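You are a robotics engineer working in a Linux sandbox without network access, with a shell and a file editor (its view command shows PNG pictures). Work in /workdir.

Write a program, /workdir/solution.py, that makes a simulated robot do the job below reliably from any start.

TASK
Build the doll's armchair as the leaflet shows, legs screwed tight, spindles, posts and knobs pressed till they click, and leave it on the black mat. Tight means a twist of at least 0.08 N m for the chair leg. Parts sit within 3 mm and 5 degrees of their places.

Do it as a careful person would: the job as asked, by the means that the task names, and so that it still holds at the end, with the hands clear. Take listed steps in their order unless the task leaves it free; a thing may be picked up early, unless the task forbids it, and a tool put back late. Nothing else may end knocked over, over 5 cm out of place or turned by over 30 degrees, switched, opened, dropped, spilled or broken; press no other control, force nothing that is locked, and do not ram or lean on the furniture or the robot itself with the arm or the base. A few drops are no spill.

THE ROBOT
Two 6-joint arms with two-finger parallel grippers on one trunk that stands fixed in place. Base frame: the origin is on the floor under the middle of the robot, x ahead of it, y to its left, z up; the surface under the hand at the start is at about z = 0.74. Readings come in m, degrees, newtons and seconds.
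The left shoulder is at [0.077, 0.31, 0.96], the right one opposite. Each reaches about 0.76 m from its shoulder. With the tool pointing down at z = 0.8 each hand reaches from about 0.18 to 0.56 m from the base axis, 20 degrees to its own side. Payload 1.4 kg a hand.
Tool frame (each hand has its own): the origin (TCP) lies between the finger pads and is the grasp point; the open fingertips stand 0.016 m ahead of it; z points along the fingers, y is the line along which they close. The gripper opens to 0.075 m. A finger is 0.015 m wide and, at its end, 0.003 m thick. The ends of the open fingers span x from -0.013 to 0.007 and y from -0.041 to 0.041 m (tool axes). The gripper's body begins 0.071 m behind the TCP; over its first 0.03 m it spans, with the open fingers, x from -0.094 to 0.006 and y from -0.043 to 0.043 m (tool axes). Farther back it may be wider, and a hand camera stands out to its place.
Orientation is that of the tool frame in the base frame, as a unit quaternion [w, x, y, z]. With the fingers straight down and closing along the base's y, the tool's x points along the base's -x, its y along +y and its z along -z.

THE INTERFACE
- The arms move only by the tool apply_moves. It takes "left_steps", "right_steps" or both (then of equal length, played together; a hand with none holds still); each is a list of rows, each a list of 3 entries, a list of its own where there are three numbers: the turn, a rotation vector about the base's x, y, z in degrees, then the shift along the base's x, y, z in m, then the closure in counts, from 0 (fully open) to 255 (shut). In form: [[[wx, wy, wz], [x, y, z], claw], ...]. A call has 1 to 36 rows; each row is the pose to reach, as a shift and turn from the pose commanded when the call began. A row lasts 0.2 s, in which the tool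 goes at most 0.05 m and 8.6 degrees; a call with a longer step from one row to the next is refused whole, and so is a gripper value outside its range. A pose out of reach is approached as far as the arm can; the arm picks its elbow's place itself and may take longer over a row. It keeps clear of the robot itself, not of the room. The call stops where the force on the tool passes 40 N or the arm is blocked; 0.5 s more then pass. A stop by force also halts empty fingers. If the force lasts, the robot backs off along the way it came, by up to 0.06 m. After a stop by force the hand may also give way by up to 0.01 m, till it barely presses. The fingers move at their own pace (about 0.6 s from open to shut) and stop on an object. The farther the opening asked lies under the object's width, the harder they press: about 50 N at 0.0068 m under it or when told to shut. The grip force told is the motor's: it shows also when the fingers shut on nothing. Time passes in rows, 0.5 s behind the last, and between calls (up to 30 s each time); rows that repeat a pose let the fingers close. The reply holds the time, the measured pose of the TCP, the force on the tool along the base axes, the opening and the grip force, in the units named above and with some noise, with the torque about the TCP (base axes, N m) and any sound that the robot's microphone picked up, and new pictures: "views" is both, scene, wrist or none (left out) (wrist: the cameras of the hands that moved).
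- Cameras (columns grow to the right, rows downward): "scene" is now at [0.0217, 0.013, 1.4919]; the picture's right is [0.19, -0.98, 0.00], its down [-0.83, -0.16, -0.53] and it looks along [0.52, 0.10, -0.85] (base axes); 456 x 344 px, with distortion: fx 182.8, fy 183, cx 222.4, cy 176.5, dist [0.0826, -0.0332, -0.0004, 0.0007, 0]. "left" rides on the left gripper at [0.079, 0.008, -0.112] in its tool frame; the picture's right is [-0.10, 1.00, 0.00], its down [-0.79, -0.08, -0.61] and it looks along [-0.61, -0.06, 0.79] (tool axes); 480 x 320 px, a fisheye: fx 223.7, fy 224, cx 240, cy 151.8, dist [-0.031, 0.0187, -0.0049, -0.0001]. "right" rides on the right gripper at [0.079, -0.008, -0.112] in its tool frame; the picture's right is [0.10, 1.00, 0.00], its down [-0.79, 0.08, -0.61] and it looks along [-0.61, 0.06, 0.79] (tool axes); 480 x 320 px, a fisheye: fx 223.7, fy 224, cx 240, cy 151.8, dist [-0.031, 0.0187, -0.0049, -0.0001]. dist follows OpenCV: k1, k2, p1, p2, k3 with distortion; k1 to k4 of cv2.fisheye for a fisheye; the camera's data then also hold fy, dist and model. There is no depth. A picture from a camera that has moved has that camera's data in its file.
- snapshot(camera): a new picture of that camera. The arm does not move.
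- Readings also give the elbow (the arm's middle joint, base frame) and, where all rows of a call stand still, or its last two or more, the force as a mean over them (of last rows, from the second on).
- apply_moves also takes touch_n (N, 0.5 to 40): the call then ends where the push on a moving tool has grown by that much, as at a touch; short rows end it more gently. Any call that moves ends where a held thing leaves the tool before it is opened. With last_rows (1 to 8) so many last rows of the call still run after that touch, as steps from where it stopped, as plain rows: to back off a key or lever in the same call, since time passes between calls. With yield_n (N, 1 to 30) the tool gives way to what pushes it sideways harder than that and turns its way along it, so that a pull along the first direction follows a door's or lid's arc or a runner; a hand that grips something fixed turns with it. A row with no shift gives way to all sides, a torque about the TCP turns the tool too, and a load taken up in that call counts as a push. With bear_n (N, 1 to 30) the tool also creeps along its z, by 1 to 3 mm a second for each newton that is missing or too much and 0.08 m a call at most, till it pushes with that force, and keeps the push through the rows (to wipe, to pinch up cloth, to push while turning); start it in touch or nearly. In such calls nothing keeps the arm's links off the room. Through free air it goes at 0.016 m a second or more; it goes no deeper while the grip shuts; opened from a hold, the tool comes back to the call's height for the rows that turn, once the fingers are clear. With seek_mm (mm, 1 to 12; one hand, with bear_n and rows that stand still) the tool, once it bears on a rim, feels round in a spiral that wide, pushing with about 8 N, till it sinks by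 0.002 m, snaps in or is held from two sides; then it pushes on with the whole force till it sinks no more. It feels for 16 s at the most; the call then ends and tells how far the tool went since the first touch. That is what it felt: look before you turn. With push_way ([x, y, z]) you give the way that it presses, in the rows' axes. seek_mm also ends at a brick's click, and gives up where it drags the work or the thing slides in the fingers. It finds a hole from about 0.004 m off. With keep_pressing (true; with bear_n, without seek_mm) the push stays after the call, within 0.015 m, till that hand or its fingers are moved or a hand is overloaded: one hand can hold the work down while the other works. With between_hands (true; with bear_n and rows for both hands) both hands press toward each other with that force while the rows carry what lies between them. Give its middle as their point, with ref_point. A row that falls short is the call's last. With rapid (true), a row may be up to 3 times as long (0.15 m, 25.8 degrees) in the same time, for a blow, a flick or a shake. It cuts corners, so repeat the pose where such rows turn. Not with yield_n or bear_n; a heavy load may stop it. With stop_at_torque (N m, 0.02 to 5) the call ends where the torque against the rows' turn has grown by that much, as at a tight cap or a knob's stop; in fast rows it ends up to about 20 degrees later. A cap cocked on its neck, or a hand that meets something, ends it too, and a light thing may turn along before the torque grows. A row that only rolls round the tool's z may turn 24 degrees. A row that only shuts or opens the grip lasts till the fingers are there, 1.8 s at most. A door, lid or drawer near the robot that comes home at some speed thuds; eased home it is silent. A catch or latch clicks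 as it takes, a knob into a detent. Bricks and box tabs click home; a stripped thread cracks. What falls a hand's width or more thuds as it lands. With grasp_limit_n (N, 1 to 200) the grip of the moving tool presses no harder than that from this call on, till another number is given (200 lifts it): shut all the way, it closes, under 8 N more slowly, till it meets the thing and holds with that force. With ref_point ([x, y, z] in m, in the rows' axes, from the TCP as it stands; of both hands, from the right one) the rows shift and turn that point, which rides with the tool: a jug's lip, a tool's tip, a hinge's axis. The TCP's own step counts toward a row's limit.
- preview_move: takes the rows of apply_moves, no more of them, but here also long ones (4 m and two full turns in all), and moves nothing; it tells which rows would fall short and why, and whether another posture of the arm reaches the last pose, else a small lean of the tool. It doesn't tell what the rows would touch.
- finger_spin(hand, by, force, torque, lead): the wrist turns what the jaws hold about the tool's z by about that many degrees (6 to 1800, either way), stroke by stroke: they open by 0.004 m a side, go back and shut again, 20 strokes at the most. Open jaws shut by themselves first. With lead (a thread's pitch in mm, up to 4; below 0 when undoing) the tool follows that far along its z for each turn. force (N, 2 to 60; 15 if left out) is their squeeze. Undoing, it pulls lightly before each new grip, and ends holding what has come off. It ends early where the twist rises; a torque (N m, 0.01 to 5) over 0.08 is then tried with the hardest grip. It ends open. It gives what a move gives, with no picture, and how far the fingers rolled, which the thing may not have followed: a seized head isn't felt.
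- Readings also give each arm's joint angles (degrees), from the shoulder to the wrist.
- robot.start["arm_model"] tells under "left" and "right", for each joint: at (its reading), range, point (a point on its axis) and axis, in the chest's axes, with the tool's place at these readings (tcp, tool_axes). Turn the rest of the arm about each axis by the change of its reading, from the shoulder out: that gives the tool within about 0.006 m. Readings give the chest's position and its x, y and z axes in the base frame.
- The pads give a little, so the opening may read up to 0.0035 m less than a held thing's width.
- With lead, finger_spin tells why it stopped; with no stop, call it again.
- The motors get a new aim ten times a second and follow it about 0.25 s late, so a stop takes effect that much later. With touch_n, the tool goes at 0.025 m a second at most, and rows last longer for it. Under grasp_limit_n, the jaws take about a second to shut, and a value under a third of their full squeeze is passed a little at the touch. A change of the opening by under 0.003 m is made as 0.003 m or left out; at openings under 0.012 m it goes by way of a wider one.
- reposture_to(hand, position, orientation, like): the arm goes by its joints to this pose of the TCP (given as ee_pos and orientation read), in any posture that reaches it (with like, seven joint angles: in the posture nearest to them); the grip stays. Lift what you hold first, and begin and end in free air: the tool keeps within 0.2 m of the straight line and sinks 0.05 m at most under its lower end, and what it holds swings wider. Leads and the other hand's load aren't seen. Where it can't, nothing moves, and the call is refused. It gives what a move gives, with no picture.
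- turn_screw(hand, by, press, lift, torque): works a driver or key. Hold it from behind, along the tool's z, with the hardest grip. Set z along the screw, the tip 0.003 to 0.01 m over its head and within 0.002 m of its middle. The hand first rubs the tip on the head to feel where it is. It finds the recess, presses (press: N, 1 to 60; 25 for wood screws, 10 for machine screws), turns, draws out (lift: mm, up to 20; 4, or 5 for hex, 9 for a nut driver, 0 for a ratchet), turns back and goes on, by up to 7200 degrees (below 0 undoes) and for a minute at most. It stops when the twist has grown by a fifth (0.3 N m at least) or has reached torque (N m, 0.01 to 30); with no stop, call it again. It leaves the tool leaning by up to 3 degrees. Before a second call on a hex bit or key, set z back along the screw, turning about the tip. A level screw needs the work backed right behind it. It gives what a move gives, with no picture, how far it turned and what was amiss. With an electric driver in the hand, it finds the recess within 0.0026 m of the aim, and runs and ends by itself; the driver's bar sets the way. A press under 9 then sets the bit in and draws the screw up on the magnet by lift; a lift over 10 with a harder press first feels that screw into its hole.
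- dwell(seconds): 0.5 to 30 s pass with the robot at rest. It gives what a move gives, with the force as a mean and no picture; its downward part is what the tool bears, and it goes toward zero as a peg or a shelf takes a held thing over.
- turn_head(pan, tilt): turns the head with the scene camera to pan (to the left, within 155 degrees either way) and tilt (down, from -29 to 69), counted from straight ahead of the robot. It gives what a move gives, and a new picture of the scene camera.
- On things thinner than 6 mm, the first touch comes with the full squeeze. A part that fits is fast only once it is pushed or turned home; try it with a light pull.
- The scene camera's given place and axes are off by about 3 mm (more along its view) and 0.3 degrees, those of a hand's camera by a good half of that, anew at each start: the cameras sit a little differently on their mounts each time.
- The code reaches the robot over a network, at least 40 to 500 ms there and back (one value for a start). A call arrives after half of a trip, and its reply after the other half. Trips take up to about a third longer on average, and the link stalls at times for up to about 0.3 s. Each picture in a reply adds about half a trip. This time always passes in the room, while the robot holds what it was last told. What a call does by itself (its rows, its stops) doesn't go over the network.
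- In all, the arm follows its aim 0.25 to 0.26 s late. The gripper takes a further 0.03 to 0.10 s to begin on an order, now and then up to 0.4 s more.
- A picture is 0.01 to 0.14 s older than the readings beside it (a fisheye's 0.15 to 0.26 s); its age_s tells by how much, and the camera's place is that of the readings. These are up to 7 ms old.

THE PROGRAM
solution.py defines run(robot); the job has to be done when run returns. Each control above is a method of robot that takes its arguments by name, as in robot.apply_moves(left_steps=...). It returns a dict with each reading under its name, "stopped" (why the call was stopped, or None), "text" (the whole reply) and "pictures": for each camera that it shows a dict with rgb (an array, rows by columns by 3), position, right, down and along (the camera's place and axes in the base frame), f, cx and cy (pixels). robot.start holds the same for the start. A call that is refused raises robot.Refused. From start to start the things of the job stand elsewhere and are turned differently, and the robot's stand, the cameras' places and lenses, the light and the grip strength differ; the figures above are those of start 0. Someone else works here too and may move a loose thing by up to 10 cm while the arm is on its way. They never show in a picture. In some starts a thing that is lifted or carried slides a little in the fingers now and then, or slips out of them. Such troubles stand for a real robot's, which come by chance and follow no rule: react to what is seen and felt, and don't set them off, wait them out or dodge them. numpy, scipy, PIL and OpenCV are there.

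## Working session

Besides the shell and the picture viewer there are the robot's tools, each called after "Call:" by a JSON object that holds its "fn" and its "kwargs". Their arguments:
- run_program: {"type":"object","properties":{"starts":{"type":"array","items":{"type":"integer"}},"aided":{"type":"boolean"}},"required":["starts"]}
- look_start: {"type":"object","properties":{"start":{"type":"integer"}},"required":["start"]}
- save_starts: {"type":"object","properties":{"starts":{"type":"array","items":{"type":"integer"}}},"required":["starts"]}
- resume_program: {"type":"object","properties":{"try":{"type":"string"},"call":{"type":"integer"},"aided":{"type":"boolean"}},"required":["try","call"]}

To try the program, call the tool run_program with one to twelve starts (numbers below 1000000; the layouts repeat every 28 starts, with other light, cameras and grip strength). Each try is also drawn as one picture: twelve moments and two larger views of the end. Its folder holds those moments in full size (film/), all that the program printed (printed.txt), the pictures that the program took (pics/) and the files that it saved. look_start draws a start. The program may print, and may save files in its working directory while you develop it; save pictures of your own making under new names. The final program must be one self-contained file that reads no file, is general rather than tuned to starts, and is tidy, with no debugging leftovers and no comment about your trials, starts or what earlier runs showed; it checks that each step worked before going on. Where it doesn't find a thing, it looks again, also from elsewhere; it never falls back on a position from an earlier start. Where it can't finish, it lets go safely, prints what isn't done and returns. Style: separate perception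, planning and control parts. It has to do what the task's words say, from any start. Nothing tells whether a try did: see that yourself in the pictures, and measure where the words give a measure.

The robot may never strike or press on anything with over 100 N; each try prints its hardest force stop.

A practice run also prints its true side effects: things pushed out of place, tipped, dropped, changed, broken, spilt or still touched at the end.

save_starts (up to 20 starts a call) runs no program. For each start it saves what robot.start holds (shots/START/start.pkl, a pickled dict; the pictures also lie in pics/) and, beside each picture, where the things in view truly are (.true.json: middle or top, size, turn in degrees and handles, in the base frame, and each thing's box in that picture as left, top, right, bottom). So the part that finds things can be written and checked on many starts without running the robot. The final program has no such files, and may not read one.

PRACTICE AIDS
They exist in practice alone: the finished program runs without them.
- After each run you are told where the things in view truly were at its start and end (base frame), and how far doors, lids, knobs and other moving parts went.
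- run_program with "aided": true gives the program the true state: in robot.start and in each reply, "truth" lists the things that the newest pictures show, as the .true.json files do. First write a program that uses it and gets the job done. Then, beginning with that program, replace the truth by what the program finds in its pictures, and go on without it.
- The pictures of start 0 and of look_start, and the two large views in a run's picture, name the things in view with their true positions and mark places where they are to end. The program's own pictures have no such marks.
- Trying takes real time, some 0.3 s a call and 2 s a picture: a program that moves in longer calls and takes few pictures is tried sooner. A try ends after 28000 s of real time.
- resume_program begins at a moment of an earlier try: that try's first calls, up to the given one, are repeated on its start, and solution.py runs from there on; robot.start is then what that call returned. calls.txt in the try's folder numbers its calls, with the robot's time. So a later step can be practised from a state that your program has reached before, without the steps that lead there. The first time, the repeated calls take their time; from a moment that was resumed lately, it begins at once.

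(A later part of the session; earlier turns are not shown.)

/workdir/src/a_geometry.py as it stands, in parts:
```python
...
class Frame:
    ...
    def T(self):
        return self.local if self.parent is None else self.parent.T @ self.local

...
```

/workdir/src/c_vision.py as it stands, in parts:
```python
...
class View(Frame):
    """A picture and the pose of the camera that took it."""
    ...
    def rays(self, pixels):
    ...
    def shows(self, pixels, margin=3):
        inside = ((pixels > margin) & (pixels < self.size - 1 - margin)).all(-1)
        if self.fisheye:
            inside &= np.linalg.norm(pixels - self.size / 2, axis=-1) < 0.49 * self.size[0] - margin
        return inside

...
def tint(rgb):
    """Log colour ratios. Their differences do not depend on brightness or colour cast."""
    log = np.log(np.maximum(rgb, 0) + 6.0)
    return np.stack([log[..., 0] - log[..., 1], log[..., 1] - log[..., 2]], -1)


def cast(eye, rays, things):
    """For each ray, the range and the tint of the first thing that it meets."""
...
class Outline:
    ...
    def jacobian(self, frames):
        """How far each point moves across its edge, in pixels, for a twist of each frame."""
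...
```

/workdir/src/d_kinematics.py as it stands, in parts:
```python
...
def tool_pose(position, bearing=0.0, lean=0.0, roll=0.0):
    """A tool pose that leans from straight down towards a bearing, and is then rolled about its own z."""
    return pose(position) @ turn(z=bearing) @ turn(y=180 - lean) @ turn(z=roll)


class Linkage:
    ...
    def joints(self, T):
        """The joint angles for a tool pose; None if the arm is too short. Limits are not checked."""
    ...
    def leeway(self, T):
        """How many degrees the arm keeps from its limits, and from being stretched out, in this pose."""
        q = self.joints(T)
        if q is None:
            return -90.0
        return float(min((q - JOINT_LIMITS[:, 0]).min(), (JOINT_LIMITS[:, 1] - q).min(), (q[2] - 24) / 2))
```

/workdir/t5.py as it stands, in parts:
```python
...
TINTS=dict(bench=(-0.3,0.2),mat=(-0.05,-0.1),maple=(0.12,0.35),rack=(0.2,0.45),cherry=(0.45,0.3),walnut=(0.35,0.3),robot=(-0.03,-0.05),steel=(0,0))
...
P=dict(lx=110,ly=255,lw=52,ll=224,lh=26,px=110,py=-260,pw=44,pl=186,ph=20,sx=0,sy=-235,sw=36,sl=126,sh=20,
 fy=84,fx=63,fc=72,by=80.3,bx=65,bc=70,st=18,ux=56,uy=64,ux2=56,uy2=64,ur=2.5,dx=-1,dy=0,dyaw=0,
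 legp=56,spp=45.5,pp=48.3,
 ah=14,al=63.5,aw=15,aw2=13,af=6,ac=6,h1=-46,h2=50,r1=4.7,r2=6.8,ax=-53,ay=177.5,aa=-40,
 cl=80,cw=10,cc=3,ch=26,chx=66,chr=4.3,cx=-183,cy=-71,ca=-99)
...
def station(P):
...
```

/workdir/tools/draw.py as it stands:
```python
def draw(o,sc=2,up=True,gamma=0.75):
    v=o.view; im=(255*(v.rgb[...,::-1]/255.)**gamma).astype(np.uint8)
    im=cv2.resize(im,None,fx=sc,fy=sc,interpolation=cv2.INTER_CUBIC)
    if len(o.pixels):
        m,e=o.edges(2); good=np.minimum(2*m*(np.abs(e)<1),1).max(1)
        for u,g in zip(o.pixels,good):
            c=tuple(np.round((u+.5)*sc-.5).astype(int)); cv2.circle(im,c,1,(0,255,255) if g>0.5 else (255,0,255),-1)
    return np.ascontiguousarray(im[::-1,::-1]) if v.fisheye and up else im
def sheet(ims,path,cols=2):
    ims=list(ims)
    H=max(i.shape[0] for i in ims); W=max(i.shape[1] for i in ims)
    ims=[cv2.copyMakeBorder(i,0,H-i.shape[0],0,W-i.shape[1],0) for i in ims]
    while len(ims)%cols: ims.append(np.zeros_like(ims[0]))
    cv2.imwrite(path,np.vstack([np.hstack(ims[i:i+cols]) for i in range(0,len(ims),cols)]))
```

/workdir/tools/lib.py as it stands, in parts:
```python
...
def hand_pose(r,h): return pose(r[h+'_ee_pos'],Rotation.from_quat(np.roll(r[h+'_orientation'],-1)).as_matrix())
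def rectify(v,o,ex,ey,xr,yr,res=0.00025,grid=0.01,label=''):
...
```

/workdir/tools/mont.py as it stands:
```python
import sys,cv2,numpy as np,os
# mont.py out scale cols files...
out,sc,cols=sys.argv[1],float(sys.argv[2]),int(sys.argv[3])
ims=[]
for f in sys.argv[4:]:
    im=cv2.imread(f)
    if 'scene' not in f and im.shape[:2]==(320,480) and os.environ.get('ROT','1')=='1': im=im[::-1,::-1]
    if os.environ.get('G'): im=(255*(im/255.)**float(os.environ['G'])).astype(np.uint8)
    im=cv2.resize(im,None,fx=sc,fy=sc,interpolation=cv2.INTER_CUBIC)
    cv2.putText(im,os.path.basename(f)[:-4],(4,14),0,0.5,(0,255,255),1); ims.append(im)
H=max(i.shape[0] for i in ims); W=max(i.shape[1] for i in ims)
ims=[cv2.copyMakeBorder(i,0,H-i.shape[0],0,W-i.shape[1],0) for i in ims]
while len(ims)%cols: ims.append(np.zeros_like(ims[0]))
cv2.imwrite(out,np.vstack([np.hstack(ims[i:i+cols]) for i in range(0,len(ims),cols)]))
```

View /workdir/view/b.png

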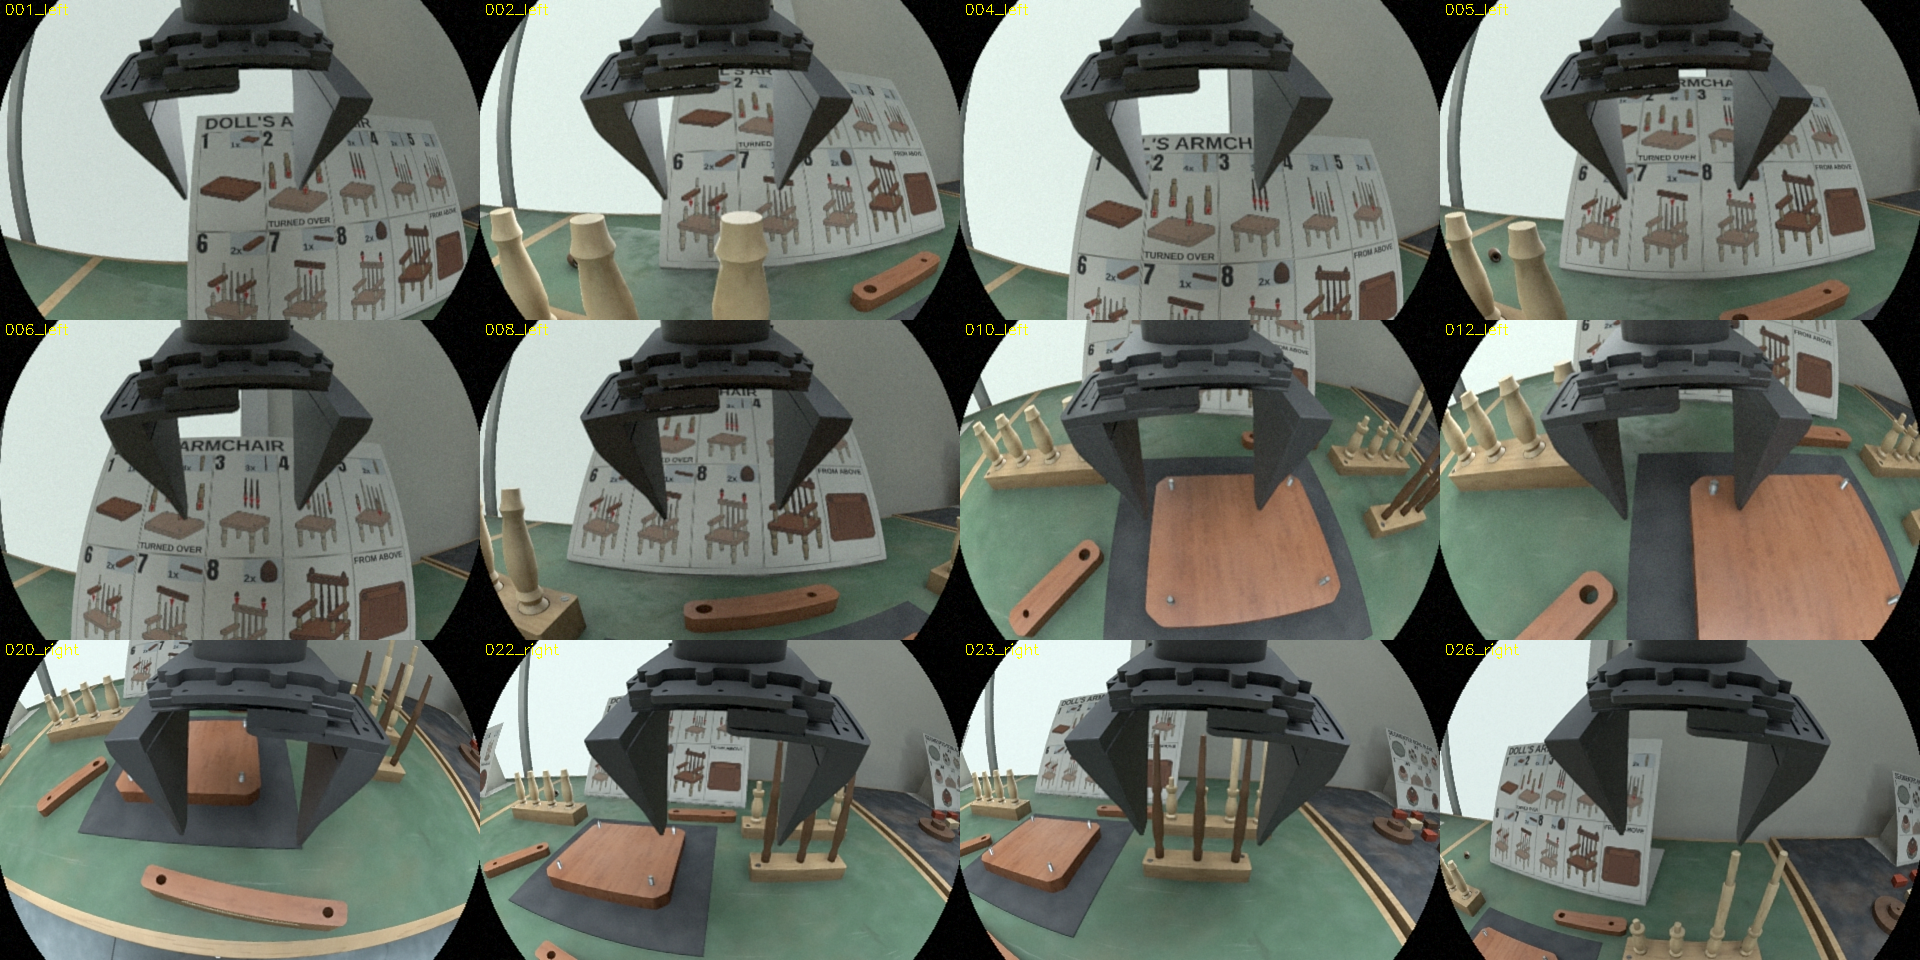

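```bash
cd /workdir && cat exp.py; grep -E '^[0-9]+ [lr] t' runs/005_start0/printed.txt | cut -c1-150 | head -70
```

```text
def run(robot):
    b=Bot(robot); h='left'
    try:
        b.go(h,tool_pose((0.36,0.28,0.92),0,30))
        for i in range(2): b.call('dwell',seconds=1); b.show(h)
        for ax in range(3):
            for sg in (1,1,1,1,1,-1,-1,-1,-1,-1):
                b.by(h,*(np.eye(3)[ax]*0.002*sg))
        T=b.cmd[h]; q=b.L[h].joints(T)
        print('dither')
        for k,start in enumerate([(0.03,0,0),(0,0.03,0.03),(-0.03,0,-0.03)]):
            b.go(h,shift(*start)@T)
            b.path(h,[b.L[h].tool(q+a*vec(.6,1,1,1,1,1)) for a in (1.5,-1.3,1.1,-0.9,0.7,-0.5,0.3,0)])
            b.call('dwell',seconds=1); b.show(h)
        print('slow')
        for k,start in enumerate([(0.03,0,0),(0,0.03,0.03),(-0.03,0,-0.03)]):
            b.go(h,shift(*start)@T)
            b.go(h,T,v=0.003)
        b.go(h,tool_pose((0.42,0.30,0.93),0,70),hold=2,views='wrist')
        for c in (100,190,255): b.go(h,claw=c,hold=3,views='wrist')
        b.go(h,tool_pose((0.36,0.06,0.95),0,0),claw=0,hold=2)
        b.go('right',tool_pose((0.33,-0.12,0.99),70,60),hold=2,views='both')
        b.go('right',tool_pose((0.33,-0.06,0.97),70,60),hold=2,views='wrist')
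        b.go(h,tool_pose((0.36,0.08,0.95),0,0,90),hold=2); b.call('snapshot',camera='right')
        b.go(h,tool_pose((0.33,0.40,0.95),0,0))
        h='right'
        b.go(h,tool_pose((0.30,-0.2,0.97),0,30))
        b.go(h,tool_pose((0.43,-0.225,0.865),0,45),hold=2,views='wrist') if 0 else None
        b.go(h,tool_pose((0.40,-0.247,0.95),0,30),hold=2,views='wrist')
        b.go(h,tool_pose((0.50,-0.32,0.97),0,45),hold=2,views='wrist')
        b.go(h,tool_pose((0.45,-0.1,0.97),0,30))
        b.go(h,tool_pose((0.52,-0.12,0.85),-30,30),hold=2,views='wrist')
        b.go(h,tool_pose((0.45,-0.1,0.97),0,30))
        b.go(h,tool_pose((0.3,-0.3,0.97),0,30))
        h='left'
        b.go(h,tool_pose((0.36,0.30,0.85),0,30))
        b.go(h,tool_pose((0.50,0.271,0.835),0,30),hold=2,views='wrist')
        b.go(h,tool_pose((0.36,0.30,0.85),0,30))
        b.go(h,tool_pose((0.37,0.32,0.775),0,0),claw=255,hold=2,views='wrist')
        print('press')
        for i in range(12):
            r=b.by(h,z=-0.005,hold=2)
            if r['stopped'] or r[h+'_wrist_force'][2]>25: break
        b.call('snapshot',camera='left'); print(r['text'])
        b.by(h,z=0.06,hold=2,views='wrist')
        r=b.by(h,z=-0.06,touch_n=6); print(r['text'])
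        b.go(h,hold=2)
        r=b.go(h,hold=10,bear_n=15); print(r['text'])
        b.go(h,hold=2)
        b.by(h,z=0.06,hold=2)
    finally:
        b.save()
1 l t 2.0 w3 [0.36 0.28 0.92] e [ 0.6 -1.2  1.9] dq [-0.1  0.4 -0.8  0.9 -0.1  0.1] F [2.5, 0.9, 0.7] w 0.075 
2 l t 3.7 w5 [0.36 0.28 0.92] e [ 0.4 -1.7  1.8] dq [-0.2  0.4 -0.8  0.9 -0.2  0.1] F [2.52, 0.08, 1.53] w 0.075 
3 l t 5.4 w7 [0.36 0.28 0.92] e [ 0.3 -1.7  1.7] dq [-0.2  0.3 -0.8  0.9 -0.2  0.1] F [2.55, 0.38, 1.48] w 0.075 
4 l t 6.3 w9 [0.362 0.28  0.92 ] e [-0.3 -1.   2.2] dq [-0.  -0.1 -0.4  0.6 -0.2  0.1] F [0.4, 0.3, 1.5] w 0.075 
5 l t 7.3 w11 [0.364 0.28  0.92 ] e [-2.4 -0.8  1.2] dq [-0.1 -0.4 -0.   0.7 -0.2  0. ] F [-2.0, 0.1, 0.9] w 0.075 
6 l t 8.2 w12 [0.366 0.28  0.92 ] e [-4.5 -0.6  0.3] dq [-0.1 -0.6  0.3  0.8 -0.2 -0. ] F [-1.6, -0.2, 0.3] w 0.075 
7 l t 9.1 w13 [0.368 0.28  0.92 ] e [-6.1 -0.9 -1.6] dq [-0.2 -0.6  0.6  0.8 -0.2 -0. ] F [-2.7, -0.3, -0.3] w 0.075 
8 l t 10.0 w14 [0.37 0.28 0.92] e [-7.1 -0.5 -3.3] dq [-0.1 -0.5  0.8  0.7 -0.2 -0.1] F [-5.4, -0.6, -1.3] w 0.075 
9 l t 10.9 w16 [0.368 0.28  0.92 ] e [-5.1 -0.7 -3.3] dq [-0.2 -0.1  0.4  0.7 -0.2 -0. ] F [-1.9, 0.8, -0.4] w 0.075 
10 l t 11.8 w17 [0.366 0.28  0.92 ] e [-3.3 -1.4 -2.9] dq [-0.2  0.3  0.1  0.6 -0.1 -0. ] F [0.1, -1.3, -0.4] w 0.075 
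11 l t 12.9 w19 [0.364 0.28  0.92 ] e [-0.9 -1.1 -0.9] dq [-0.1  0.3 -0.2  0.4 -0.2  0. ] F [3.8, -0.1, 0.0] w 0.075 
12 l t 13.8 w20 [0.362 0.28  0.92 ] e [ 1.2 -1.3 -0.1] dq [-0.1  0.6 -0.6  0.3 -0.1  0.1] F [2.2, 1.1, 1.3] w 0.075 
13 l t 14.8 w22 [0.36 0.28 0.92] e [ 0.9 -0.7 -0.8] dq [-0.   0.6 -0.4  0.3 -0.2  0.1] F [4.1, 0.2, 1.5] w 0.075 
14 l t 15.7 w23 [0.36  0.282 0.92 ] e [ 0.9 -2.4  0. ] dq [-0.4  0.4 -0.4  0.3 -0.  -0.3] F [2.3, -0.6, -0.5] w 0.075 
15 l t 16.6 w24 [0.36  0.284 0.92 ] e [ 1.1 -2.2  0.1] dq [-0.4  0.4 -0.5  0.3  0.2 -0.6] F [2.0, -0.6, -0.5] w 0.075 
16 l t 17.5 w26 [0.36  0.286 0.92 ] e [ 0.7 -0.8 -0.5] dq [-0.4  0.5 -0.4  0.3  0.4 -0.6] F [2.5, -1.4, 0.8] w 0.075 
17 l t 18.5 w27 [0.36  0.288 0.92 ] e [ 1.  -0.2 -0.2] dq [-0.2  0.4 -0.4  0.3  0.6 -0.5] F [0.7, -1.3, -0.5] w 0.075 
18 l t 19.4 w28 [0.36 0.29 0.92] e [ 0.7 -0.2 -0.4] dq [-0.4  0.4 -0.4  0.3  0.7 -0.6] F [2.8, -0.4, 0.6] w 0.075 
19 l t 20.3 w29 [0.36  0.288 0.92 ] e [ 0.6  1.3 -0.4] dq [-0.   0.4 -0.4  0.3  0.5 -0.2] F [2.8, -0.6, 0.1] w 0.075 
20 l t 21.2 w30 [0.36  0.286 0.92 ] e [ 0.7  2.4 -0.3] dq [ 0.2  0.4 -0.4  0.3  0.2  0.1] F [1.4, 0.7, 0.3] w 0.075 
21 l t 22.1 w31 [0.36  0.284 0.92 ] e [ 0.5  0.9 -0.3] dq [ 0.1  0.3 -0.4  0.3  0.   0.2] F [-0.9, 0.7, -0.9] w 0.075 
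22 l t 23.1 w33 [0.36  0.282 0.92 ] e [ 0.4  0.6 -0.2] dq [ 0.1  0.3 -0.3  0.3 -0.1  0.2] F [1.3, 1.0, 0.5] w 0.075 
23 l t 24.0 w35 [0.36 0.28 0.92] e [ 0.3  0.1 -0.1] dq [ 0.1  0.3 -0.3  0.3 -0.2  0.2] F [0.6, 1.2, 0.4] w 0.075 
24 l t 24.9 w35 [0.36  0.28  0.922] e [ 0.2 -0.1 -2.1] dq [-0.   0.4  0.1 -0.2 -0.2  0.2] F [0.3, 1.6, -1.3] w 0.075 
25 l t 25.8 w37 [0.36  0.28  0.924] e [-1.5 -0.5 -4.5] dq [-0.   0.5  0.4 -0.3 -0.2  0.2] F [-0.8, 0.9, -1.7] w 0.075 
26 l t 26.7 w38 [0.36  0.28  0.926] e [-1.6 -0.3 -5.8] dq [-0.   0.7  0.6 -0.5 -0.2  0.2] F [-0.6, 0.8, -3.3] w 0.075 
27 l t 27.6 w38 [0.36  0.28  0.928] e [-2.9  0.2 -6.6] dq [ 0.1  0.5  0.9 -0.4 -0.2  0.2] F [-0.3, 0.0, -3.8] w 0.075 
28 l t 28.6 w40 [0.36 0.28 0.93] e [-2.3  0.  -6.6] dq [ 0.1  0.6  0.7 -0.5 -0.2  0.2] F [-0.2, 0.5, -2.3] w 0.075 
29 l t 29.6 w41 [0.36  0.28  0.928] e [-2.2  0.5 -4.3] dq [ 0.2  0.5  0.4 -0.  -0.2  0.2] F [1.1, 0.2, -1.4] w 0.075 
30 l t 30.5 w42 [0.36  0.28  0.926] e [-2.  -0.2 -2.1] dq [ 0.1  0.3  0.1  0.4 -0.2  0.2] F [0.6, 0.8, 0.2] w 0.075 
31 l t 31.4 w43 [0.36  0.28  0.924] e [-1.1 -0.2  0.1] dq [-0.   0.1 -0.3  0.7 -0.1  0.1] F [3.7, 0.6, 1.4] w 0.075 
32 l t 32.4 w44 [0.36  0.28  0.922] e [-0.6 -0.5  1.9] dq [-0.   0.  -0.5  0.8 -0.2  0.1] F [2.2, 0.9, 1.3] w 0.075 
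33 l t 33.3 w45 [0.36 0.28 0.92] e [ 0.5 -0.6  3.5] dq [-0.  -0.1 -0.7  0.9 -0.1  0.1] F [1.2, -0.6, 1.7] w 0.075 
34 l t 34.4 w47 [0.39 0.28 0.92] e [-6.9 -0.9  0. ] dq [-0.3 -0.8  0.5  1.3  0.1 -0.3] F [-4.3, -0.5, -2.3] w 0.075 
35 l t 37.5 w51 [0.36 0.28 0.92] e [-1.8  0.  -2. ] dq [-0.   0.1  0.2  0.1 -0.   0.1] F [0.8, -0.7, 0.7] w 0.075 
36 l t 39.2 w53 [0.36 0.28 0.92] e [-1.8  0.  -2. ] dq [-0.   0.1  0.2  0.2 -0.   0.1] F [0.68, -0.15, -0.43] w 0.075 
37 l t 40.4 w54 [0.36 0.31 0.95] e [-1.7  0.2 -5.5] dq [-0.1  0.3  0.8 -0.7  0.5 -0.2] F [-1.9, -0.6, -2.4] w 0.075 
38 l t 43.5 w58 [0.36 0.28 0.92] e [-2.2 -0.9 -1.5] dq [-0.2  0.1  0.1  0.4  0.1 -0. ] F [1.6, -0.5, -0.3] w 0.075 
39 l t 45.2 w60 [0.36 0.28 0.92] e [-2.2 -0.9 -1.4] dq [-0.2  0.1  0.1  0.4  0.1 -0. ] F [1.32, 0.3, -0.64] w 0.075 
40 l t 46.4 w62 [0.33 0.28 0.89] e [ 1.9 -1.   0.1] dq [-0.1  0.8 -0.7  0.2 -0.1  0.1] F [3.9, 0.3, 1.9] w 0.075 
41 l t 49.3 w66 [0.36 0.28 0.92] e [-1.  -0.1  0.5] dq [-0.1 -0.1 -0.1  0.5  0.1  0.1] F [-0.4, 0.7, -0.1] w 0.075 
42 l t 51.0 w68 [0.36 0.28 0.92] e [-1.1 -0.4  0.5] dq [-0.1 -0.1 -0.1  0.5  0.1  0.1] F [1.19, 0.82, 0.53] w 0.075 
43 l t 51.9 w69 [0.39 0.28 0.92] e [-5.5 -1.  -0.8] dq [-0.4 -0.6  0.5  0.9  0.3 -0.3] F [-5.4, 1.2, -0.8] w 0.075 
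44 l t 54.8 w73 [0.36 0.28 0.92] e [ 3.8 -0.4  1.7] dq [-0.1  0.4 -0.5 -0.3  0.1  0.1] F [4.4, 1.0, 1.4] w 0.075 
45 l t 56.0 w74 [0.36 0.31 0.95] e [-1.9  0.3 -3.7] dq [-0.1  0.1  0.6 -0.3  0.5 -0.2] F [0.3, -0.6, -2.7] w 0.075 
46 l t 59.7 w77 [0.36 0.28 0.92] e [0.9 0.  3.8] dq [ 0.2 -0.4 -0.4  0.4 -0.3  0.5] F [-0.3, 0.2, 2.6] w 0.075 
47 l t 60.8 w78 [0.33 0.28 0.89] e [1.1 0.1 0.3] dq [ 0.2  0.3 -0.4  0.2 -0.3  0.4] F [3.9, 0.6, 2.3] w 0.075 
48 l t 64.5 w80 [0.36 0.28 0.92] e [-1.8 -1.2 -2.7] dq [-0.2 -0.4  1.1 -0.8 -0.  -0.1] F [-2.4, 0.7, -1.5] w 0.075 
49 l t 66.9 w83 [0.42 0.3  0.93] e [ 2.4 -1.   4.6] dq [-0.4 -0.4 -0.9  1.   0.7 -0.2] F [0.03, -1.21, 2.51] w 0.075 
50 l t 68.7 w85 [0.42 0.3  0.93] e [ 2.2 -0.2  3.3] dq [-0.1 -0.1 -0.7  0.4  0.1 -0.3] F [0.0, -0.73, 2.12] w 0.0461 
51 l t 70.5 w87 [0.42 0.3  0.93] e [ 2.2 -0.9  2.9] dq [-0.2 -0.1 -0.7  0.5  0.3 -0.3] F [-0.62, 0.06, 0.86] w 0.019 
52 l t 72.3 w89 [0.42 0.3  0.93] e [2.7 0.  3.7] dq [-0.1  0.  -0.6  0.   0.3 -0.3] F [0.19, -0.07, 1.78] w 0.0 
53 l t 75.8 w92 [0.36 0.06 0.95] e [0.8 1.8 2. ] dq [ 0.1 -0.2 -0.3  0.3  0.5  0.3] F [-4.82, 4.32, -2.79] w 0.075 
54 r t 79.6 w96 [ 0.33 -0.12  0.99] e [ 2.  -1.5  1.9] dq [-0.1 -0.2 -0.4  0.4 -0.7 -0. ] F [-0.55, -0.83, 1.71] w 0.075 
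55 r t 81.5 w98 [ 0.33 -0.06  0.97] e [-1.8  2.3  7.2] dq [ 0.5 -0.8 -0.7  0.9 -0.2  0.2] F [0.51, -0.76, 2.49] w 0.075 
56 l t 85.4 w101 [0.36 0.08 0.95] e [ 1.5 -0.1 -2.8] dq [ 0.   1.1 -0.8  0.4  0.2 -0.6] F [4.56, -4.04, 1.55] w 0.075 
58 l t 89.0 w105 [0.33 0.4  0.95] e [-2.6 -0.1 -0.2] dq [-0.1 -0.4  0.5  0.   0.2  0.5] F [-4.7, -2.0, -2.1] w 0.075 
59 r t 92.1 w107 [ 0.3  -0.2   0.97] e [-2.1  2.2 -1.5] dq [ 0.5 -0.4  0.5 -0.3  0.2 -0.2] F [-4.0, -1.6, -3.3] w 0.075 
60 r t 94.0 w110 [ 0.4   -0.247  0.95 ] e [-4.7  0.3 -3.6] dq [ 0.4 -0.3  0.9  0.  -0.5  0.4] F [-4.3, -0.01, -1.95] w 0.075 
61 r t 96.3 w112 [ 0.5  -0.32  0.97] e [-5.   0.3 -1. ] dq [ 0.  -0.7  0.7  0.5 -0.2  0.2] F [-4.57, 0.96, -1.43] w 0.075 
62 r t 98.7 w114 [ 0.45 -0.1   0.97] e [-1.6 -0.5  0.5] dq [-0.1 -0.8  1.1 -0.7  0.5 -0.6] F [-4.7, -4.2, -2.6] w 0.075 
63 r t 100.8 w117 [ 0.52 -0.12  0.85] e [-1.2  3.8  3.8] dq [ 0.4 -0.4 -0.2  0.3  0.3 -0.3] F [-6.85, -3.53, -1.1] w 0.075 
64 r t 102.7 w118 [ 0.45 -0.1   0.97] e [ 5.3 -0.5 -4.6] dq [-0.2  1.  -0.3 -0.8 -0.5  0.2] F [1.1, 1.7, -1.6] w 0.075 
65 r t 105.2 w120 [ 0.3  -0.3   0.97] e [6.5 2.1 1.4] dq [ 0.8  0.7 -0.4 -1.1 -0.8  0.8] F [2.4, 1.4, 0.8] w 0.075 
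66 l t 106.9 w122 [0.36 0.3  0.85] e [ 0.6 -0.7 -0.6] dq [-0.1  0.4 -0.3  0.2 -0.2  0.3] F [5.4, 0.3, 0.4] w 0.075 
67 l t 109.0 w125 [0.5   0.271 0.835] e [-2.5  3.5  1.3] dq [ 0.6 -0.9  1.1 -0.6 -0.6  0.8] F [-4.74, 0.84, -0.04] w 0.075 
68 l t 110.8 w126 [0.36 0.3  0.85] e [ 6.  -1.6  4.7] dq [-0.6  0.2 -1.2  0.3  0.6 -0.5] F [3.5, -1.2, -1.2] w 0.075 
69 l t 113.0 w129 [0.37  0.32  0.775] e [-2.  -1.6  1.2] dq [-0.2 -0.7  0.8 -0.4  0.1 -0.5] F [-3.81, -0.68, 0.58] w 0.0 
70 l t 114.4 w130 [0.37 0.32 0.77] e [-1.8  0.3  2.7] dq [ 0.1 -0.8  0.6 -0.   0.  -0. ] F [-1.23, -0.49, 1.12] w 0.0 
71 l t 115.7 w131 [0.37  0.32  0.765] e [-0.8  0.3  3.4] dq [ 0.1 -0.8  0.4  0.2  0.   0.1] F [-1.66, -0.49, 1.37] w 0.0 
```

```bash
cd /workdir && cat > t6.py <<'E'
exec(open('tools/lib.py').read())
import json
L=Linkage('left')
for z in (0.75,0.8,0.85,0.9,0.95,1.0,1.05,1.1):
    s='z %.2f '%z
    for lean in (-15,0,15,30,45,60,75,90):
        ok=[r for r in np.arange(0.05,0.8,0.005) if L.leeway(tool_pose((0.06+r,0.3,z),0,lean))>3]
        s+=' %d:%s'%(lean,'%.2f-%.2f'%(ok[0],ok[-1]) if ok else '---------')
    print(s)
for s in range(28):
    t=json.load(open(f'shots/{s}/pics/000_scene.true.json'))['things']
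    m=[x for x in t if x['name']=='black mat'][0]['top']
    print(s,m[:2],[(x['name'][-4:],round(x['centre'][0],2),round(x['centre'][1],2),int(x['yaw'])) for x in t if x['name'] in('chair arm','crest rail') or 'knob' in x['name']])
E
python3 t6.py
```

```text
z 0.75  -15:0.05-0.42 0:0.07-0.48 15:0.13-0.54 30:0.20-0.61 45:0.26-0.66 60:0.33-0.71 75:0.48-0.74 90:0.60-0.74
z 0.80  -15:0.05-0.41 0:0.05-0.48 15:0.09-0.54 30:0.17-0.60 45:0.25-0.66 60:0.30-0.71 75:0.43-0.74 90:0.58-0.75
z 0.85  -15:0.05-0.39 0:0.05-0.47 15:0.05-0.53 30:0.07-0.59 45:0.20-0.66 60:0.29-0.71 75:0.35-0.75 90:0.54-0.76
z 0.90  -15:0.05-0.35 0:0.05-0.44 15:0.05-0.51 30:0.05-0.58 45:0.12-0.65 60:0.18-0.70 75:0.33-0.74 90:0.48-0.77
z 0.95  -15:0.06-0.28 0:0.05-0.40 15:0.05-0.49 30:0.05-0.56 45:0.09-0.63 60:0.16-0.69 75:0.27-0.74 90:0.35-0.77
z 1.00  -15:--------- 0:0.12-0.33 15:0.08-0.46 30:0.06-0.53 45:0.09-0.60 60:0.12-0.67 75:0.20-0.73 90:0.31-0.76
z 1.05  -15:--------- 0:--------- 15:0.14-0.39 30:0.09-0.50 45:0.09-0.57 60:0.12-0.65 75:0.16-0.71 90:0.22-0.75
z 1.10  -15:--------- 0:--------- 15:--------- 30:0.14-0.45 45:0.09-0.53 60:0.12-0.62 75:0.15-0.68 90:0.19-0.73
0 [0.43, -0.012] [(' arm', 0.59, -0.01, 4), (' arm', 0.38, 0.17, -130), ('rail', 0.25, -0.08, -99)]
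1 [0.38, 0.138] [(' arm', 0.38, 0.35, 14), (' arm', 0.26, 0.43, 19), ('rail', 0.36, -0.24, -166)]
2 [0.38, 0.088] [(' arm', 0.27, 0.35, 19), (' arm', 0.59, 0.47, -37), ('rail', 0.45, -0.19, 88)]
3 [0.43, -0.012] [(' arm', 0.39, 0.3, 114), (' arm', 0.35, 0.18, 131), ('rail', 0.36, -0.37, -111)]
4 [0.43, -0.012] [(' arm', 0.33, 0.31, 134), (' arm', 0.51, 0.39, 86), ('rail', 0.31, -0.32, 145)]
5 [0.38, -0.012] [(' arm', 0.29, 0.22, -33), (' arm', 0.53, 0.04, 173), ('rail', 0.27, -0.33, 57)]
6 [0.43, 0.088] [(' arm', 0.26, 0.18, 177), (' arm', 0.49, 0.51, -44), ('rail', 0.38, -0.29, 126)]
7 [0.43, -0.012] [(' arm', 0.31, 0.27, 84), (' arm', 0.3, 0.42, 127), ('rail', 0.48, -0.28, 84)]
8 [0.38, 0.088] [(' arm', 0.21, 0.15, 177), (' arm', 0.39, 0.41, -175), ('rail', 0.36, -0.29, -12)]
9 [0.43, 0.038] [(' arm', 0.48, 0.32, -6), (' arm', 0.46, 0.45, -95), ('rail', 0.3, -0.2, -130)]
10 [0.38, 0.038] [(' arm', 0.37, 0.29, -99), (' arm', 0.36, 0.43, -141), ('rail', 0.24, -0.15, 93)]
11 [0.33, 0.088] [(' arm', 0.37, 0.3, 15), (' arm', 0.2, 0.47, 21), ('rail', 0.44, -0.33, -163)]
12 [0.43, 0.138] [(' arm', 0.44, 0.31, 107), (' arm', 0.44, 0.46, -46), ('rail', 0.33, -0.18, -146)]
13 [0.38, 0.088] [(' arm', 0.25, 0.26, 14), (' arm', 0.41, 0.33, 16), ('rail', 0.22, -0.01, -115)]
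14 [0.43, 0.088] [(' arm', 0.28, 0.38, 42), (' arm', 0.41, 0.51, -113), ('rail', 0.29, -0.21, 90)]
15 [0.43, 0.038] [(' arm', 0.4, 0.22, 33), (' arm', 0.36, 0.43, 79), ('rail', 0.68, -0.29, -130)]
16 [0.43, -0.012] [(' arm', 0.38, 0.21, 154), (' arm', 0.27, 0.24, 24), ('rail', 0.36, -0.34, -85)]
17 [0.48, -0.062] [(' arm', 0.31, 0.07, -178), (' arm', 0.48, 0.3, -99), ('rail', 0.3, -0.24, 87)]
18 [0.38, 0.038] [(' arm', 0.26, 0.2, 131), (' arm', 0.34, 0.39, -167), ('rail', 0.22, -0.05, 102)]
19 [0.33, 0.088] [(' arm', 0.31, 0.33, 35), (' arm', 0.43, 0.53, -38), ('rail', 0.6, -0.3, 146)]
20 [0.43, -0.012] [(' arm', 0.28, 0.19, -110), (' arm', 0.38, 0.3, -67), ('rail', 0.32, -0.37, -123)]
21 [0.43, -0.012] [(' arm', 0.3, 0.14, 123), (' arm', 0.31, 0.28, -155), ('rail', 0.33, -0.22, -23)]
22 [0.38, 0.088] [(' arm', 0.38, 0.32, 20), (' arm', 0.69, 0.44, 146), ('rail', 0.26, -0.14, -76)]
23 [0.43, 0.138] [(' arm', 0.41, 0.35, 57), (' arm', 0.27, 0.21, 112), ('rail', 0.35, -0.17, 64)]
24 [0.38, -0.012] [(' arm', 0.31, 0.43, 54), (' arm', 0.2, -0.03, -15), ('rail', 0.27, -0.26, 68)]
25 [0.33, 0.138] [(' arm', 0.32, 0.43, -56), (' arm', 0.57, 0.48, -21), ('rail', 0.29, -0.26, -22)]
26 [0.43, 0.038] [(' arm', 0.59, 0.47, 43), (' arm', 0.33, 0.4, -55), ('rail', 0.33, -0.18, -157)]
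27 [0.43, -0.062] [(' arm', 0.25, 0.02, 164), (' arm', 0.43, 0.34, 148), ('rail', 0.48, -0.31, 96)]
```

```bash
cd /workdir && ls runs/005_start0/pics/*.png | tr '\n' ' '; python3 - <<'E'
exec(open('tools/lib.py').read())
log=pickle.load(open('runs/005_start0/log.pkl','rb'))
for i,l in enumerate(log):
    if l[2].get('pictures'): print(i,l[0],list(l[2]['pictures']))
print(log[60][2].keys()); print(log[60][2]['pictures']['right'].keys()); print(log[60][2]['text'])
# stiffness
for i in range(69,84):
    r=log[i][2]; h='left'; L=Linkage(h); q=L.joints(hand_pose(r,h)); qc=L.joints(log[i][3][h]); J=L.jacobian(q)
    tau=J.T@np.r_[r[h+'_ft_torque'],r.get(h+'_mean force',r[h+'_wrist_force'])]
    print(i,(q-qc).round(2),tau.round(2),(tau/np.radians(q-qc)).round(0))
E
G=0.7 python3 tools/mont.py view/b.png 2 2 runs/005_start0/pics/0{04,05,06,07}_right.png 2>&1 | tail -1
```

```text
runs/005_start0/pics/000_left.png runs/005_start0/pics/000_right.png runs/005_start0/pics/000_scene.png runs/005_start0/pics/059_left.png runs/005_start0/pics/061_left.png runs/005_start0/pics/062_left.png runs/005_start0/pics/063_left.png runs/005_start0/pics/066_right.png runs/005_start0/pics/066_scene.png runs/005_start0/pics/067_right.png runs/005_start0/pics/070_right.png runs/005_start0/pics/074_right.png runs/005_start0/pics/075_right.png runs/005_start0/pics/078_right.png runs/005_start0/pics/083_left.png runs/005_start0/pics/086_left.png runs/005_start0/pics/101_left.png runs/005_start0/pics/102_left.png 0 start ['scene', 'right', 'left']
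49 apply_moves ['left']
50 apply_moves ['left']
51 apply_moves ['left']
52 apply_moves ['left']
54 apply_moves ['scene', 'right']
55 apply_moves ['right']
57 snapshot ['right']
60 apply_moves ['right']
61 apply_moves ['right']
63 apply_moves ['right']
67 apply_moves ['left']
69 apply_moves ['left']
82 snapshot ['left']
83 apply_moves ['left']
dict_keys(['stopped', 'text', 'time_s', 'left_ee_pos', 'left_orientation', 'left_wrist_force', 'left_mean force', 'left_ft_torque', 'left_gripper_width', 'left_finger_force', 'left_joint angles', 'left_elbow', 'right_ee_pos', 'right_orientation', 'right_wrist_force', 'right_mean force', 'right_ft_torque', 'right_gripper_width', 'right_finger_force', 'right_joint angles', 'right_elbow', "right joints allow a turn about the tool's z of", 'chest position', 'chest axes', 'head pan, tilt', 'truth', 'pictures'])
dict_keys(['position', 'right', 'down', 'along', 'f', 'cx', 'cy', 'fy', 'dist', 'model', 'age_s', 'rgb'])
time_s: 94.0
left_ee_pos: [0.3275, 0.4007, 0.9499]
left_orientation: [-0.002, 0.004, 1.0, 0.002]
left_wrist_force: [-4.1, -0.8, -1.6]
left_mean force: [-3.14, -0.85, -1.69]
left_ft_torque: [0.02, -0.03, -0.01]
left_gripper_width: 0.075
left_finger_force: 0.2
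left_joint angles: [-17.7, 12.5, 0.0, 97.6, 70.1, 90.2, -18.2]
left_elbow: [0.1328, 0.3232, 1.2181]
right_ee_pos: [0.3953, -0.2467, 0.9464]
right_orientation: [0.255, 0.0, 0.967, -0.004]
right_wrist_force: [-3.3, 0.4, -1.2]
right_mean force: [-4.3, -0.01, -1.95]
right_ft_torque: [0.01, 0.04, -0.05]
right_gripper_width: 0.075
right_finger_force: 0.0
right_joint angles: [10.6, -1.5, 0.0, 115.8, 36.7, 95.6, 9.2]
right_elbow: [0.073, -0.298, 1.224]
right joints allow a turn about the tool's z of: [110.0, -130.0]
chest position: [0.0003, -0.0001, 0.96]
chest axes: [[1.0, 0.0, 0.0], [0.0, 1.0, 0.0], [0.0, 0.0, 1.0]]
head pan, tilt: [10.9, 58.0]
69 [-0.25 -0.7   0.82 -0.35  0.1  -0.59] [-0.11  0.53  1.47  0.94 -0.13 -0.06] [  25.  -43.  103. -154.  -72.    6.]
70 [ 0.07 -0.87  0.66 -0.02 -0.01  0.07] [-0.11 -0.03  0.41  0.41 -0.06 -0.04] [ -85.    2.   35. -943.  274.  -33.]
71 [ 0.07 -0.9   0.49  0.07 -0.02  0.07] [-0.09 -0.05  0.52  0.49 -0.09 -0.05] [-77.   3.  60. 424. 263. -46.]
72 [ 0.04 -0.56  0.12  0.33 -0.01  0.04] [-0.06 -0.06  0.54  0.51 -0.09 -0.09] [ -95.    7.  260.   90.  770. -141.]
73 [ 0.07 -0.59  0.02  0.34 -0.01  0.07] [-0.06 -0.08  0.4   0.39 -0.08 -0.04] [ -54.    7. 1214.   66.  353.  -31.]
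74 [-0.   -1.04 -0.15  0.85 -0.02 -0.  ] [-0.01 -0.93  0.05  0.52 -0.   -0.04] [156.  51. -18.  35.  10. 810.]
75 [ 0.05 -1.83 -0.24  1.74 -0.02  0.05] [-0.16 -1.77 -0.29  0.68 -0.1  -0.05] [-200.   55.   67.   22.  277.  -63.]
76 [ 0.05 -2.64 -0.34  2.64 -0.02  0.05] [-0.09 -2.52 -0.24  1.1   0.01 -0.03] [-108.   55.   41.   24.  -17.  -40.]
77 [-0.02 -3.44 -0.41  3.51 -0.02 -0.02] [-0.03 -3.34 -0.21  1.58 -0.03 -0.05] [ 89.  56.  30.  26.  74. 160.]
78 [-0.02 -4.17 -0.6   4.54 -0.01 -0.02] [-0.   -4.57 -0.58  1.92  0.   -0.01] [ 9. 63. 55. 24. -9. 40.]
79 [-0.13 -4.72 -1.1   5.93  0.01 -0.01] [ 0.02 -5.45 -1.04  2.03  0.04  0.04] [ -11.   66.   54.   20.  344. -175.]
80 [-0.12 -5.39 -1.38  7.12  0.02 -0.  ] [ 0.02 -6.21 -1.22  2.28 -0.   -0.03] [ -10.   66.   51.   18.   -2. 1268.]
81 [-0.12 -6.06 -1.65  8.28  0.03 -0.01] [ 0.09 -7.52 -1.9   2.43  0.04 -0.  ] [-43.  71.  66.  17.  72.   5.]
AttributeError: 'NoneType' object has no attribute 'shape'Traceback (most recent call last):
  File "<stdin>", line 8, in <module>
  File "<string>", line 5, in hand_pose
KeyError: 'left_ee_pos'
```

```bash
cd /workdir && G=0.6 python3 tools/mont.py view/b.png 2 2 runs/005_start0/pics/0{66,67,70}_right.png runs/005_start0/pics/066_scene.png
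```

```text
(no output)
```

View /workdir/view/b.png

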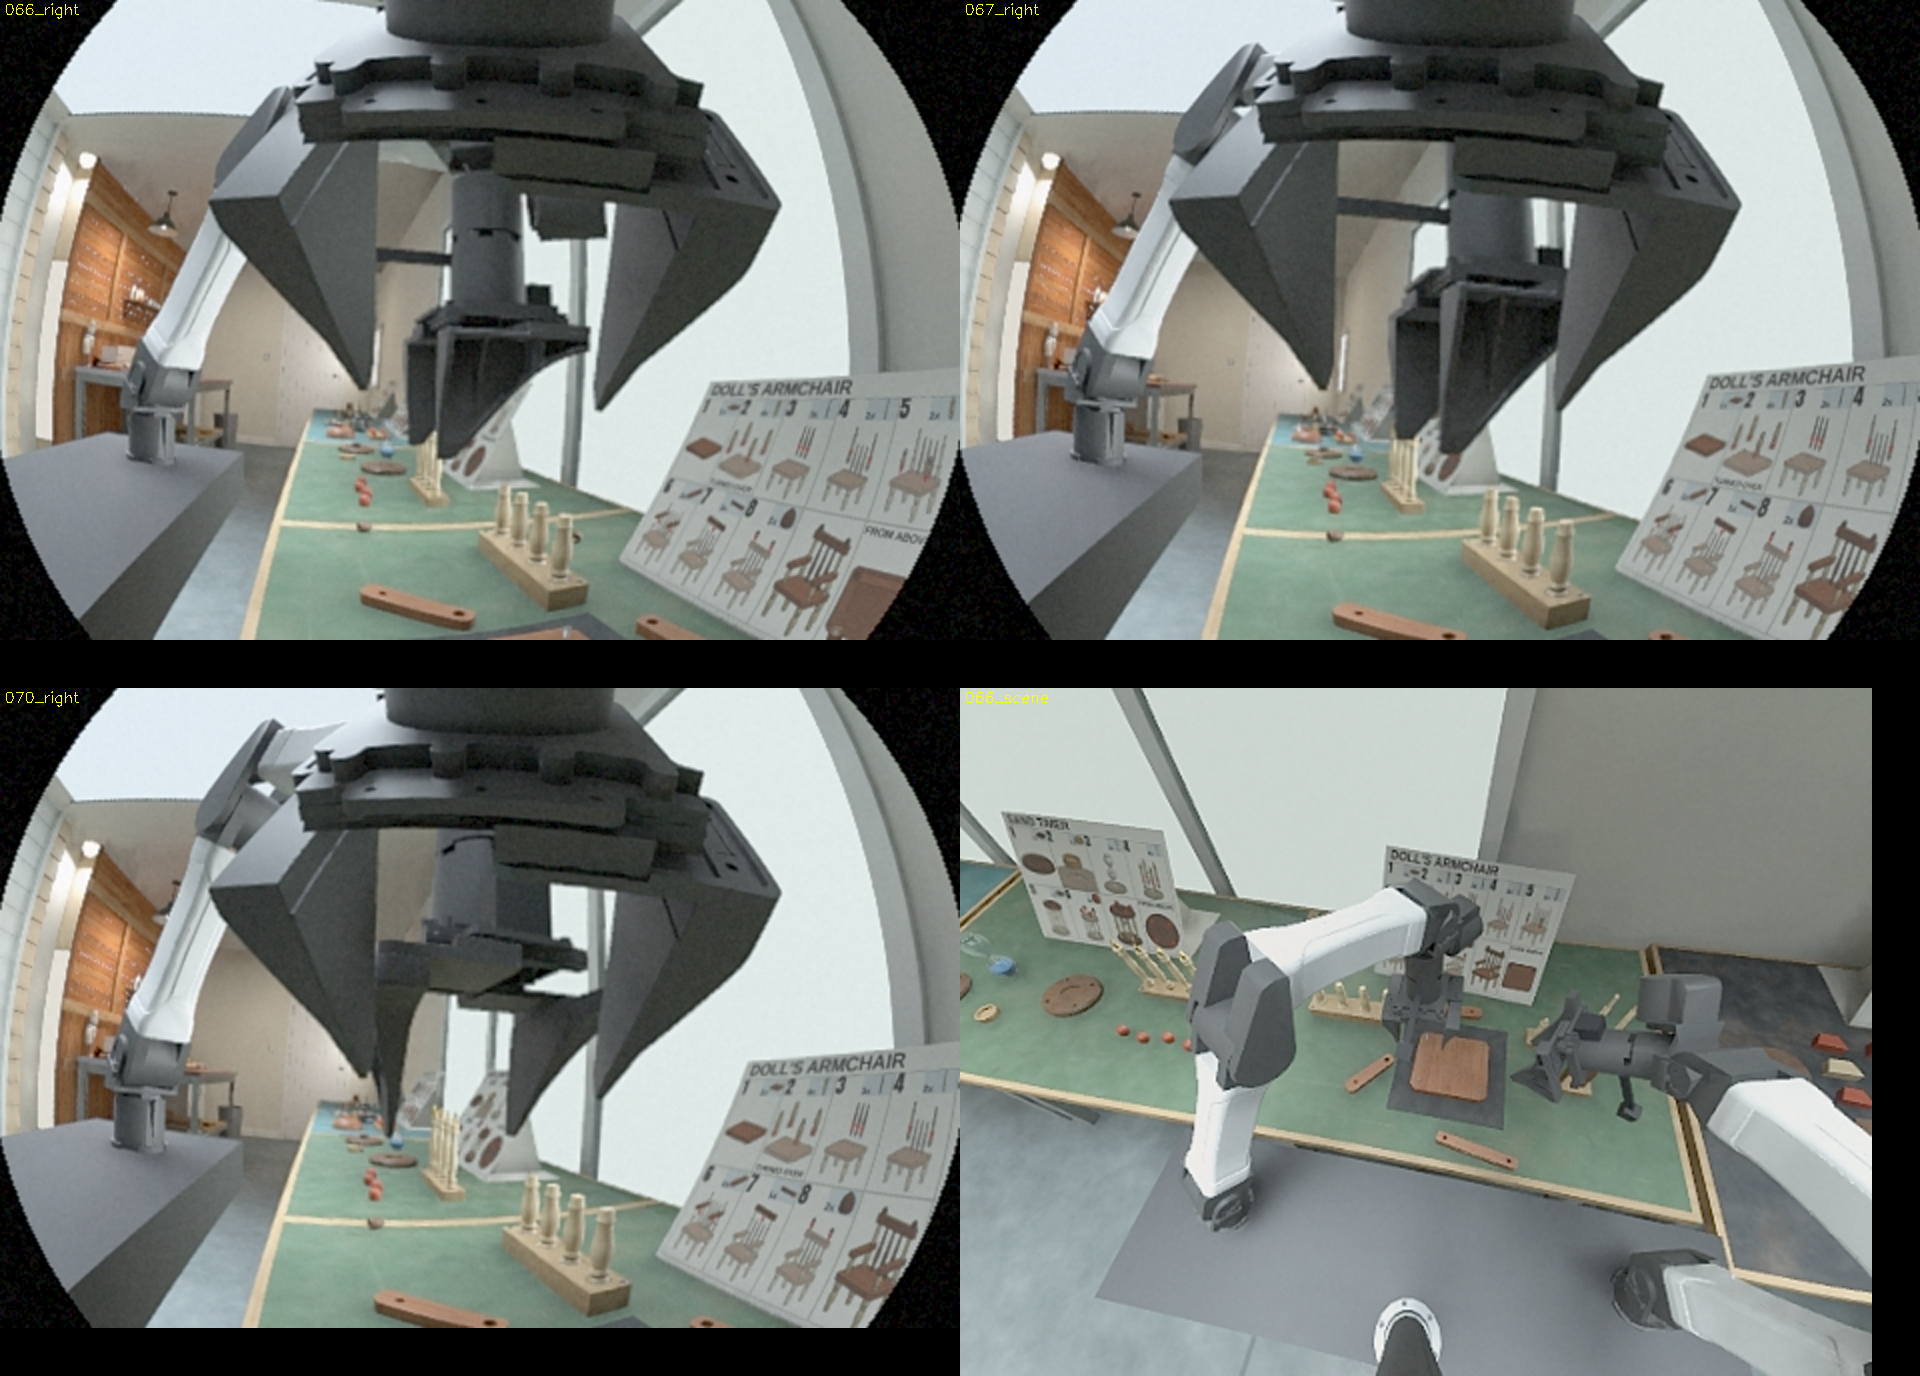

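```bash
cd /workdir && cat > t7.py <<'E'
src=open('t5.py').read().split('def build')[0]
exec(src)
P.update(lx=110,ly=256,lw=52,ll=221,lh=28,pl=188,sl=128,ux=55.5,ux2=58.5,ay=179)
th,bg=station(P)
names=list(TINTS); acc={}
for hand,v,g,run,i,h,H,r in views:
    fit([hand],[(v,th[:-2],th+bg+g)],3)
    uu,vv=np.meshgrid(np.arange(0,480),np.arange(0,320)); px=np.stack([uu,vv],-1).reshape(-1,2).astype(float)
    rng,t=cast(v.position,v.rays(px),th+bg+g)
    row={}
    for n in names:
        m=(np.abs(t-TINTS[n]).sum(1)<1e-6)&v.shows(px,5)
        m=cv2.erode(m.reshape(320,480).astype(np.uint8),np.ones((3,3)))>0
        if m.sum()>30: row[n]=(np.median(tint(v.smooth[m]),0),np.median(v.smooth[m].mean(1)),tint(v.smooth[m]).std(0))
    for n in row: acc.setdefault((h,n),[]).append(np.r_[row[n][0],row[n][1],row[n][2]])
for k in sorted(acc): print(k,np.median(acc[k],0).round(2),np.std(acc[k],0).round(2)[:3],len(acc[k]))
log=pickle.load(open('runs/005_start0/log.pkl','rb'))
v=View(log[0][2]['pictures']['scene'])
a=rectify(v,(0,0,.74),(0,-1,0),(1,0,0),(-.7,.7),(0.1,.9),0.001,0.1)
b=rectify(View(log[54][2]['pictures']['scene']),(0,0,.893),(0,-1,0),(1,0,0),(-.7,.7),(-0.2,.3),0.001,0.1)
sheet([a,b],'view/a.png',1)
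E
python3 t7.py
```

```text
('left', 'bench') [-0.26  0.19 92.89  0.08  0.04] [0.01 0.01 8.77] 10
('left', 'cherry') [  0.38   0.32 105.03   0.05   0.06] [ 0.02  0.03 12.27] 10
('left', 'maple') [  0.09   0.29 108.17   0.03   0.04] [0.01 0.01 8.41] 10
('left', 'mat') [-0.08 -0.03 57.95  0.04  0.03] [0.   0.   3.73] 10
('left', 'rack') [ 0.14  0.33 74.98  0.03  0.06] [ 0.02  0.03 19.29] 10
('left', 'robot') [-0.07  0.02 43.84  0.05  0.05] [0.01 0.01 5.8 ] 10
('left', 'steel') [ -0.04   0.01 120.75   0.03   0.02] [ 0.01  0.01 16.23] 3
('left', 'walnut') [ 0.27  0.38 39.25  0.04  0.05] [0.   0.   1.54] 2
('right', 'bench') [-0.27  0.18 83.9   0.15  0.06] [ 0.02  0.   11.79] 9
('right', 'cherry') [  0.35   0.26 108.06   0.04   0.05] [ 0.02  0.01 10.23] 8
('right', 'maple') [  0.09   0.27 107.82   0.03   0.04] [0.   0.01 6.19] 9
('right', 'mat') [-0.09 -0.05 56.27  0.03  0.02] [0.   0.   4.25] 9
('right', 'rack') [ 0.14  0.29 94.99  0.02  0.04] [0.   0.01 9.22] 9
('right', 'robot') [-0.08  0.03 32.61  0.04  0.06] [0.01 0.03 6.34] 9
('right', 'steel') [ -0.02   0.   133.24   0.03   0.02] [0. 0. 0.] 1
('right', 'walnut') [ 0.24  0.33 40.34  0.05  0.06] [0.01 0.02 3.05] 7
```

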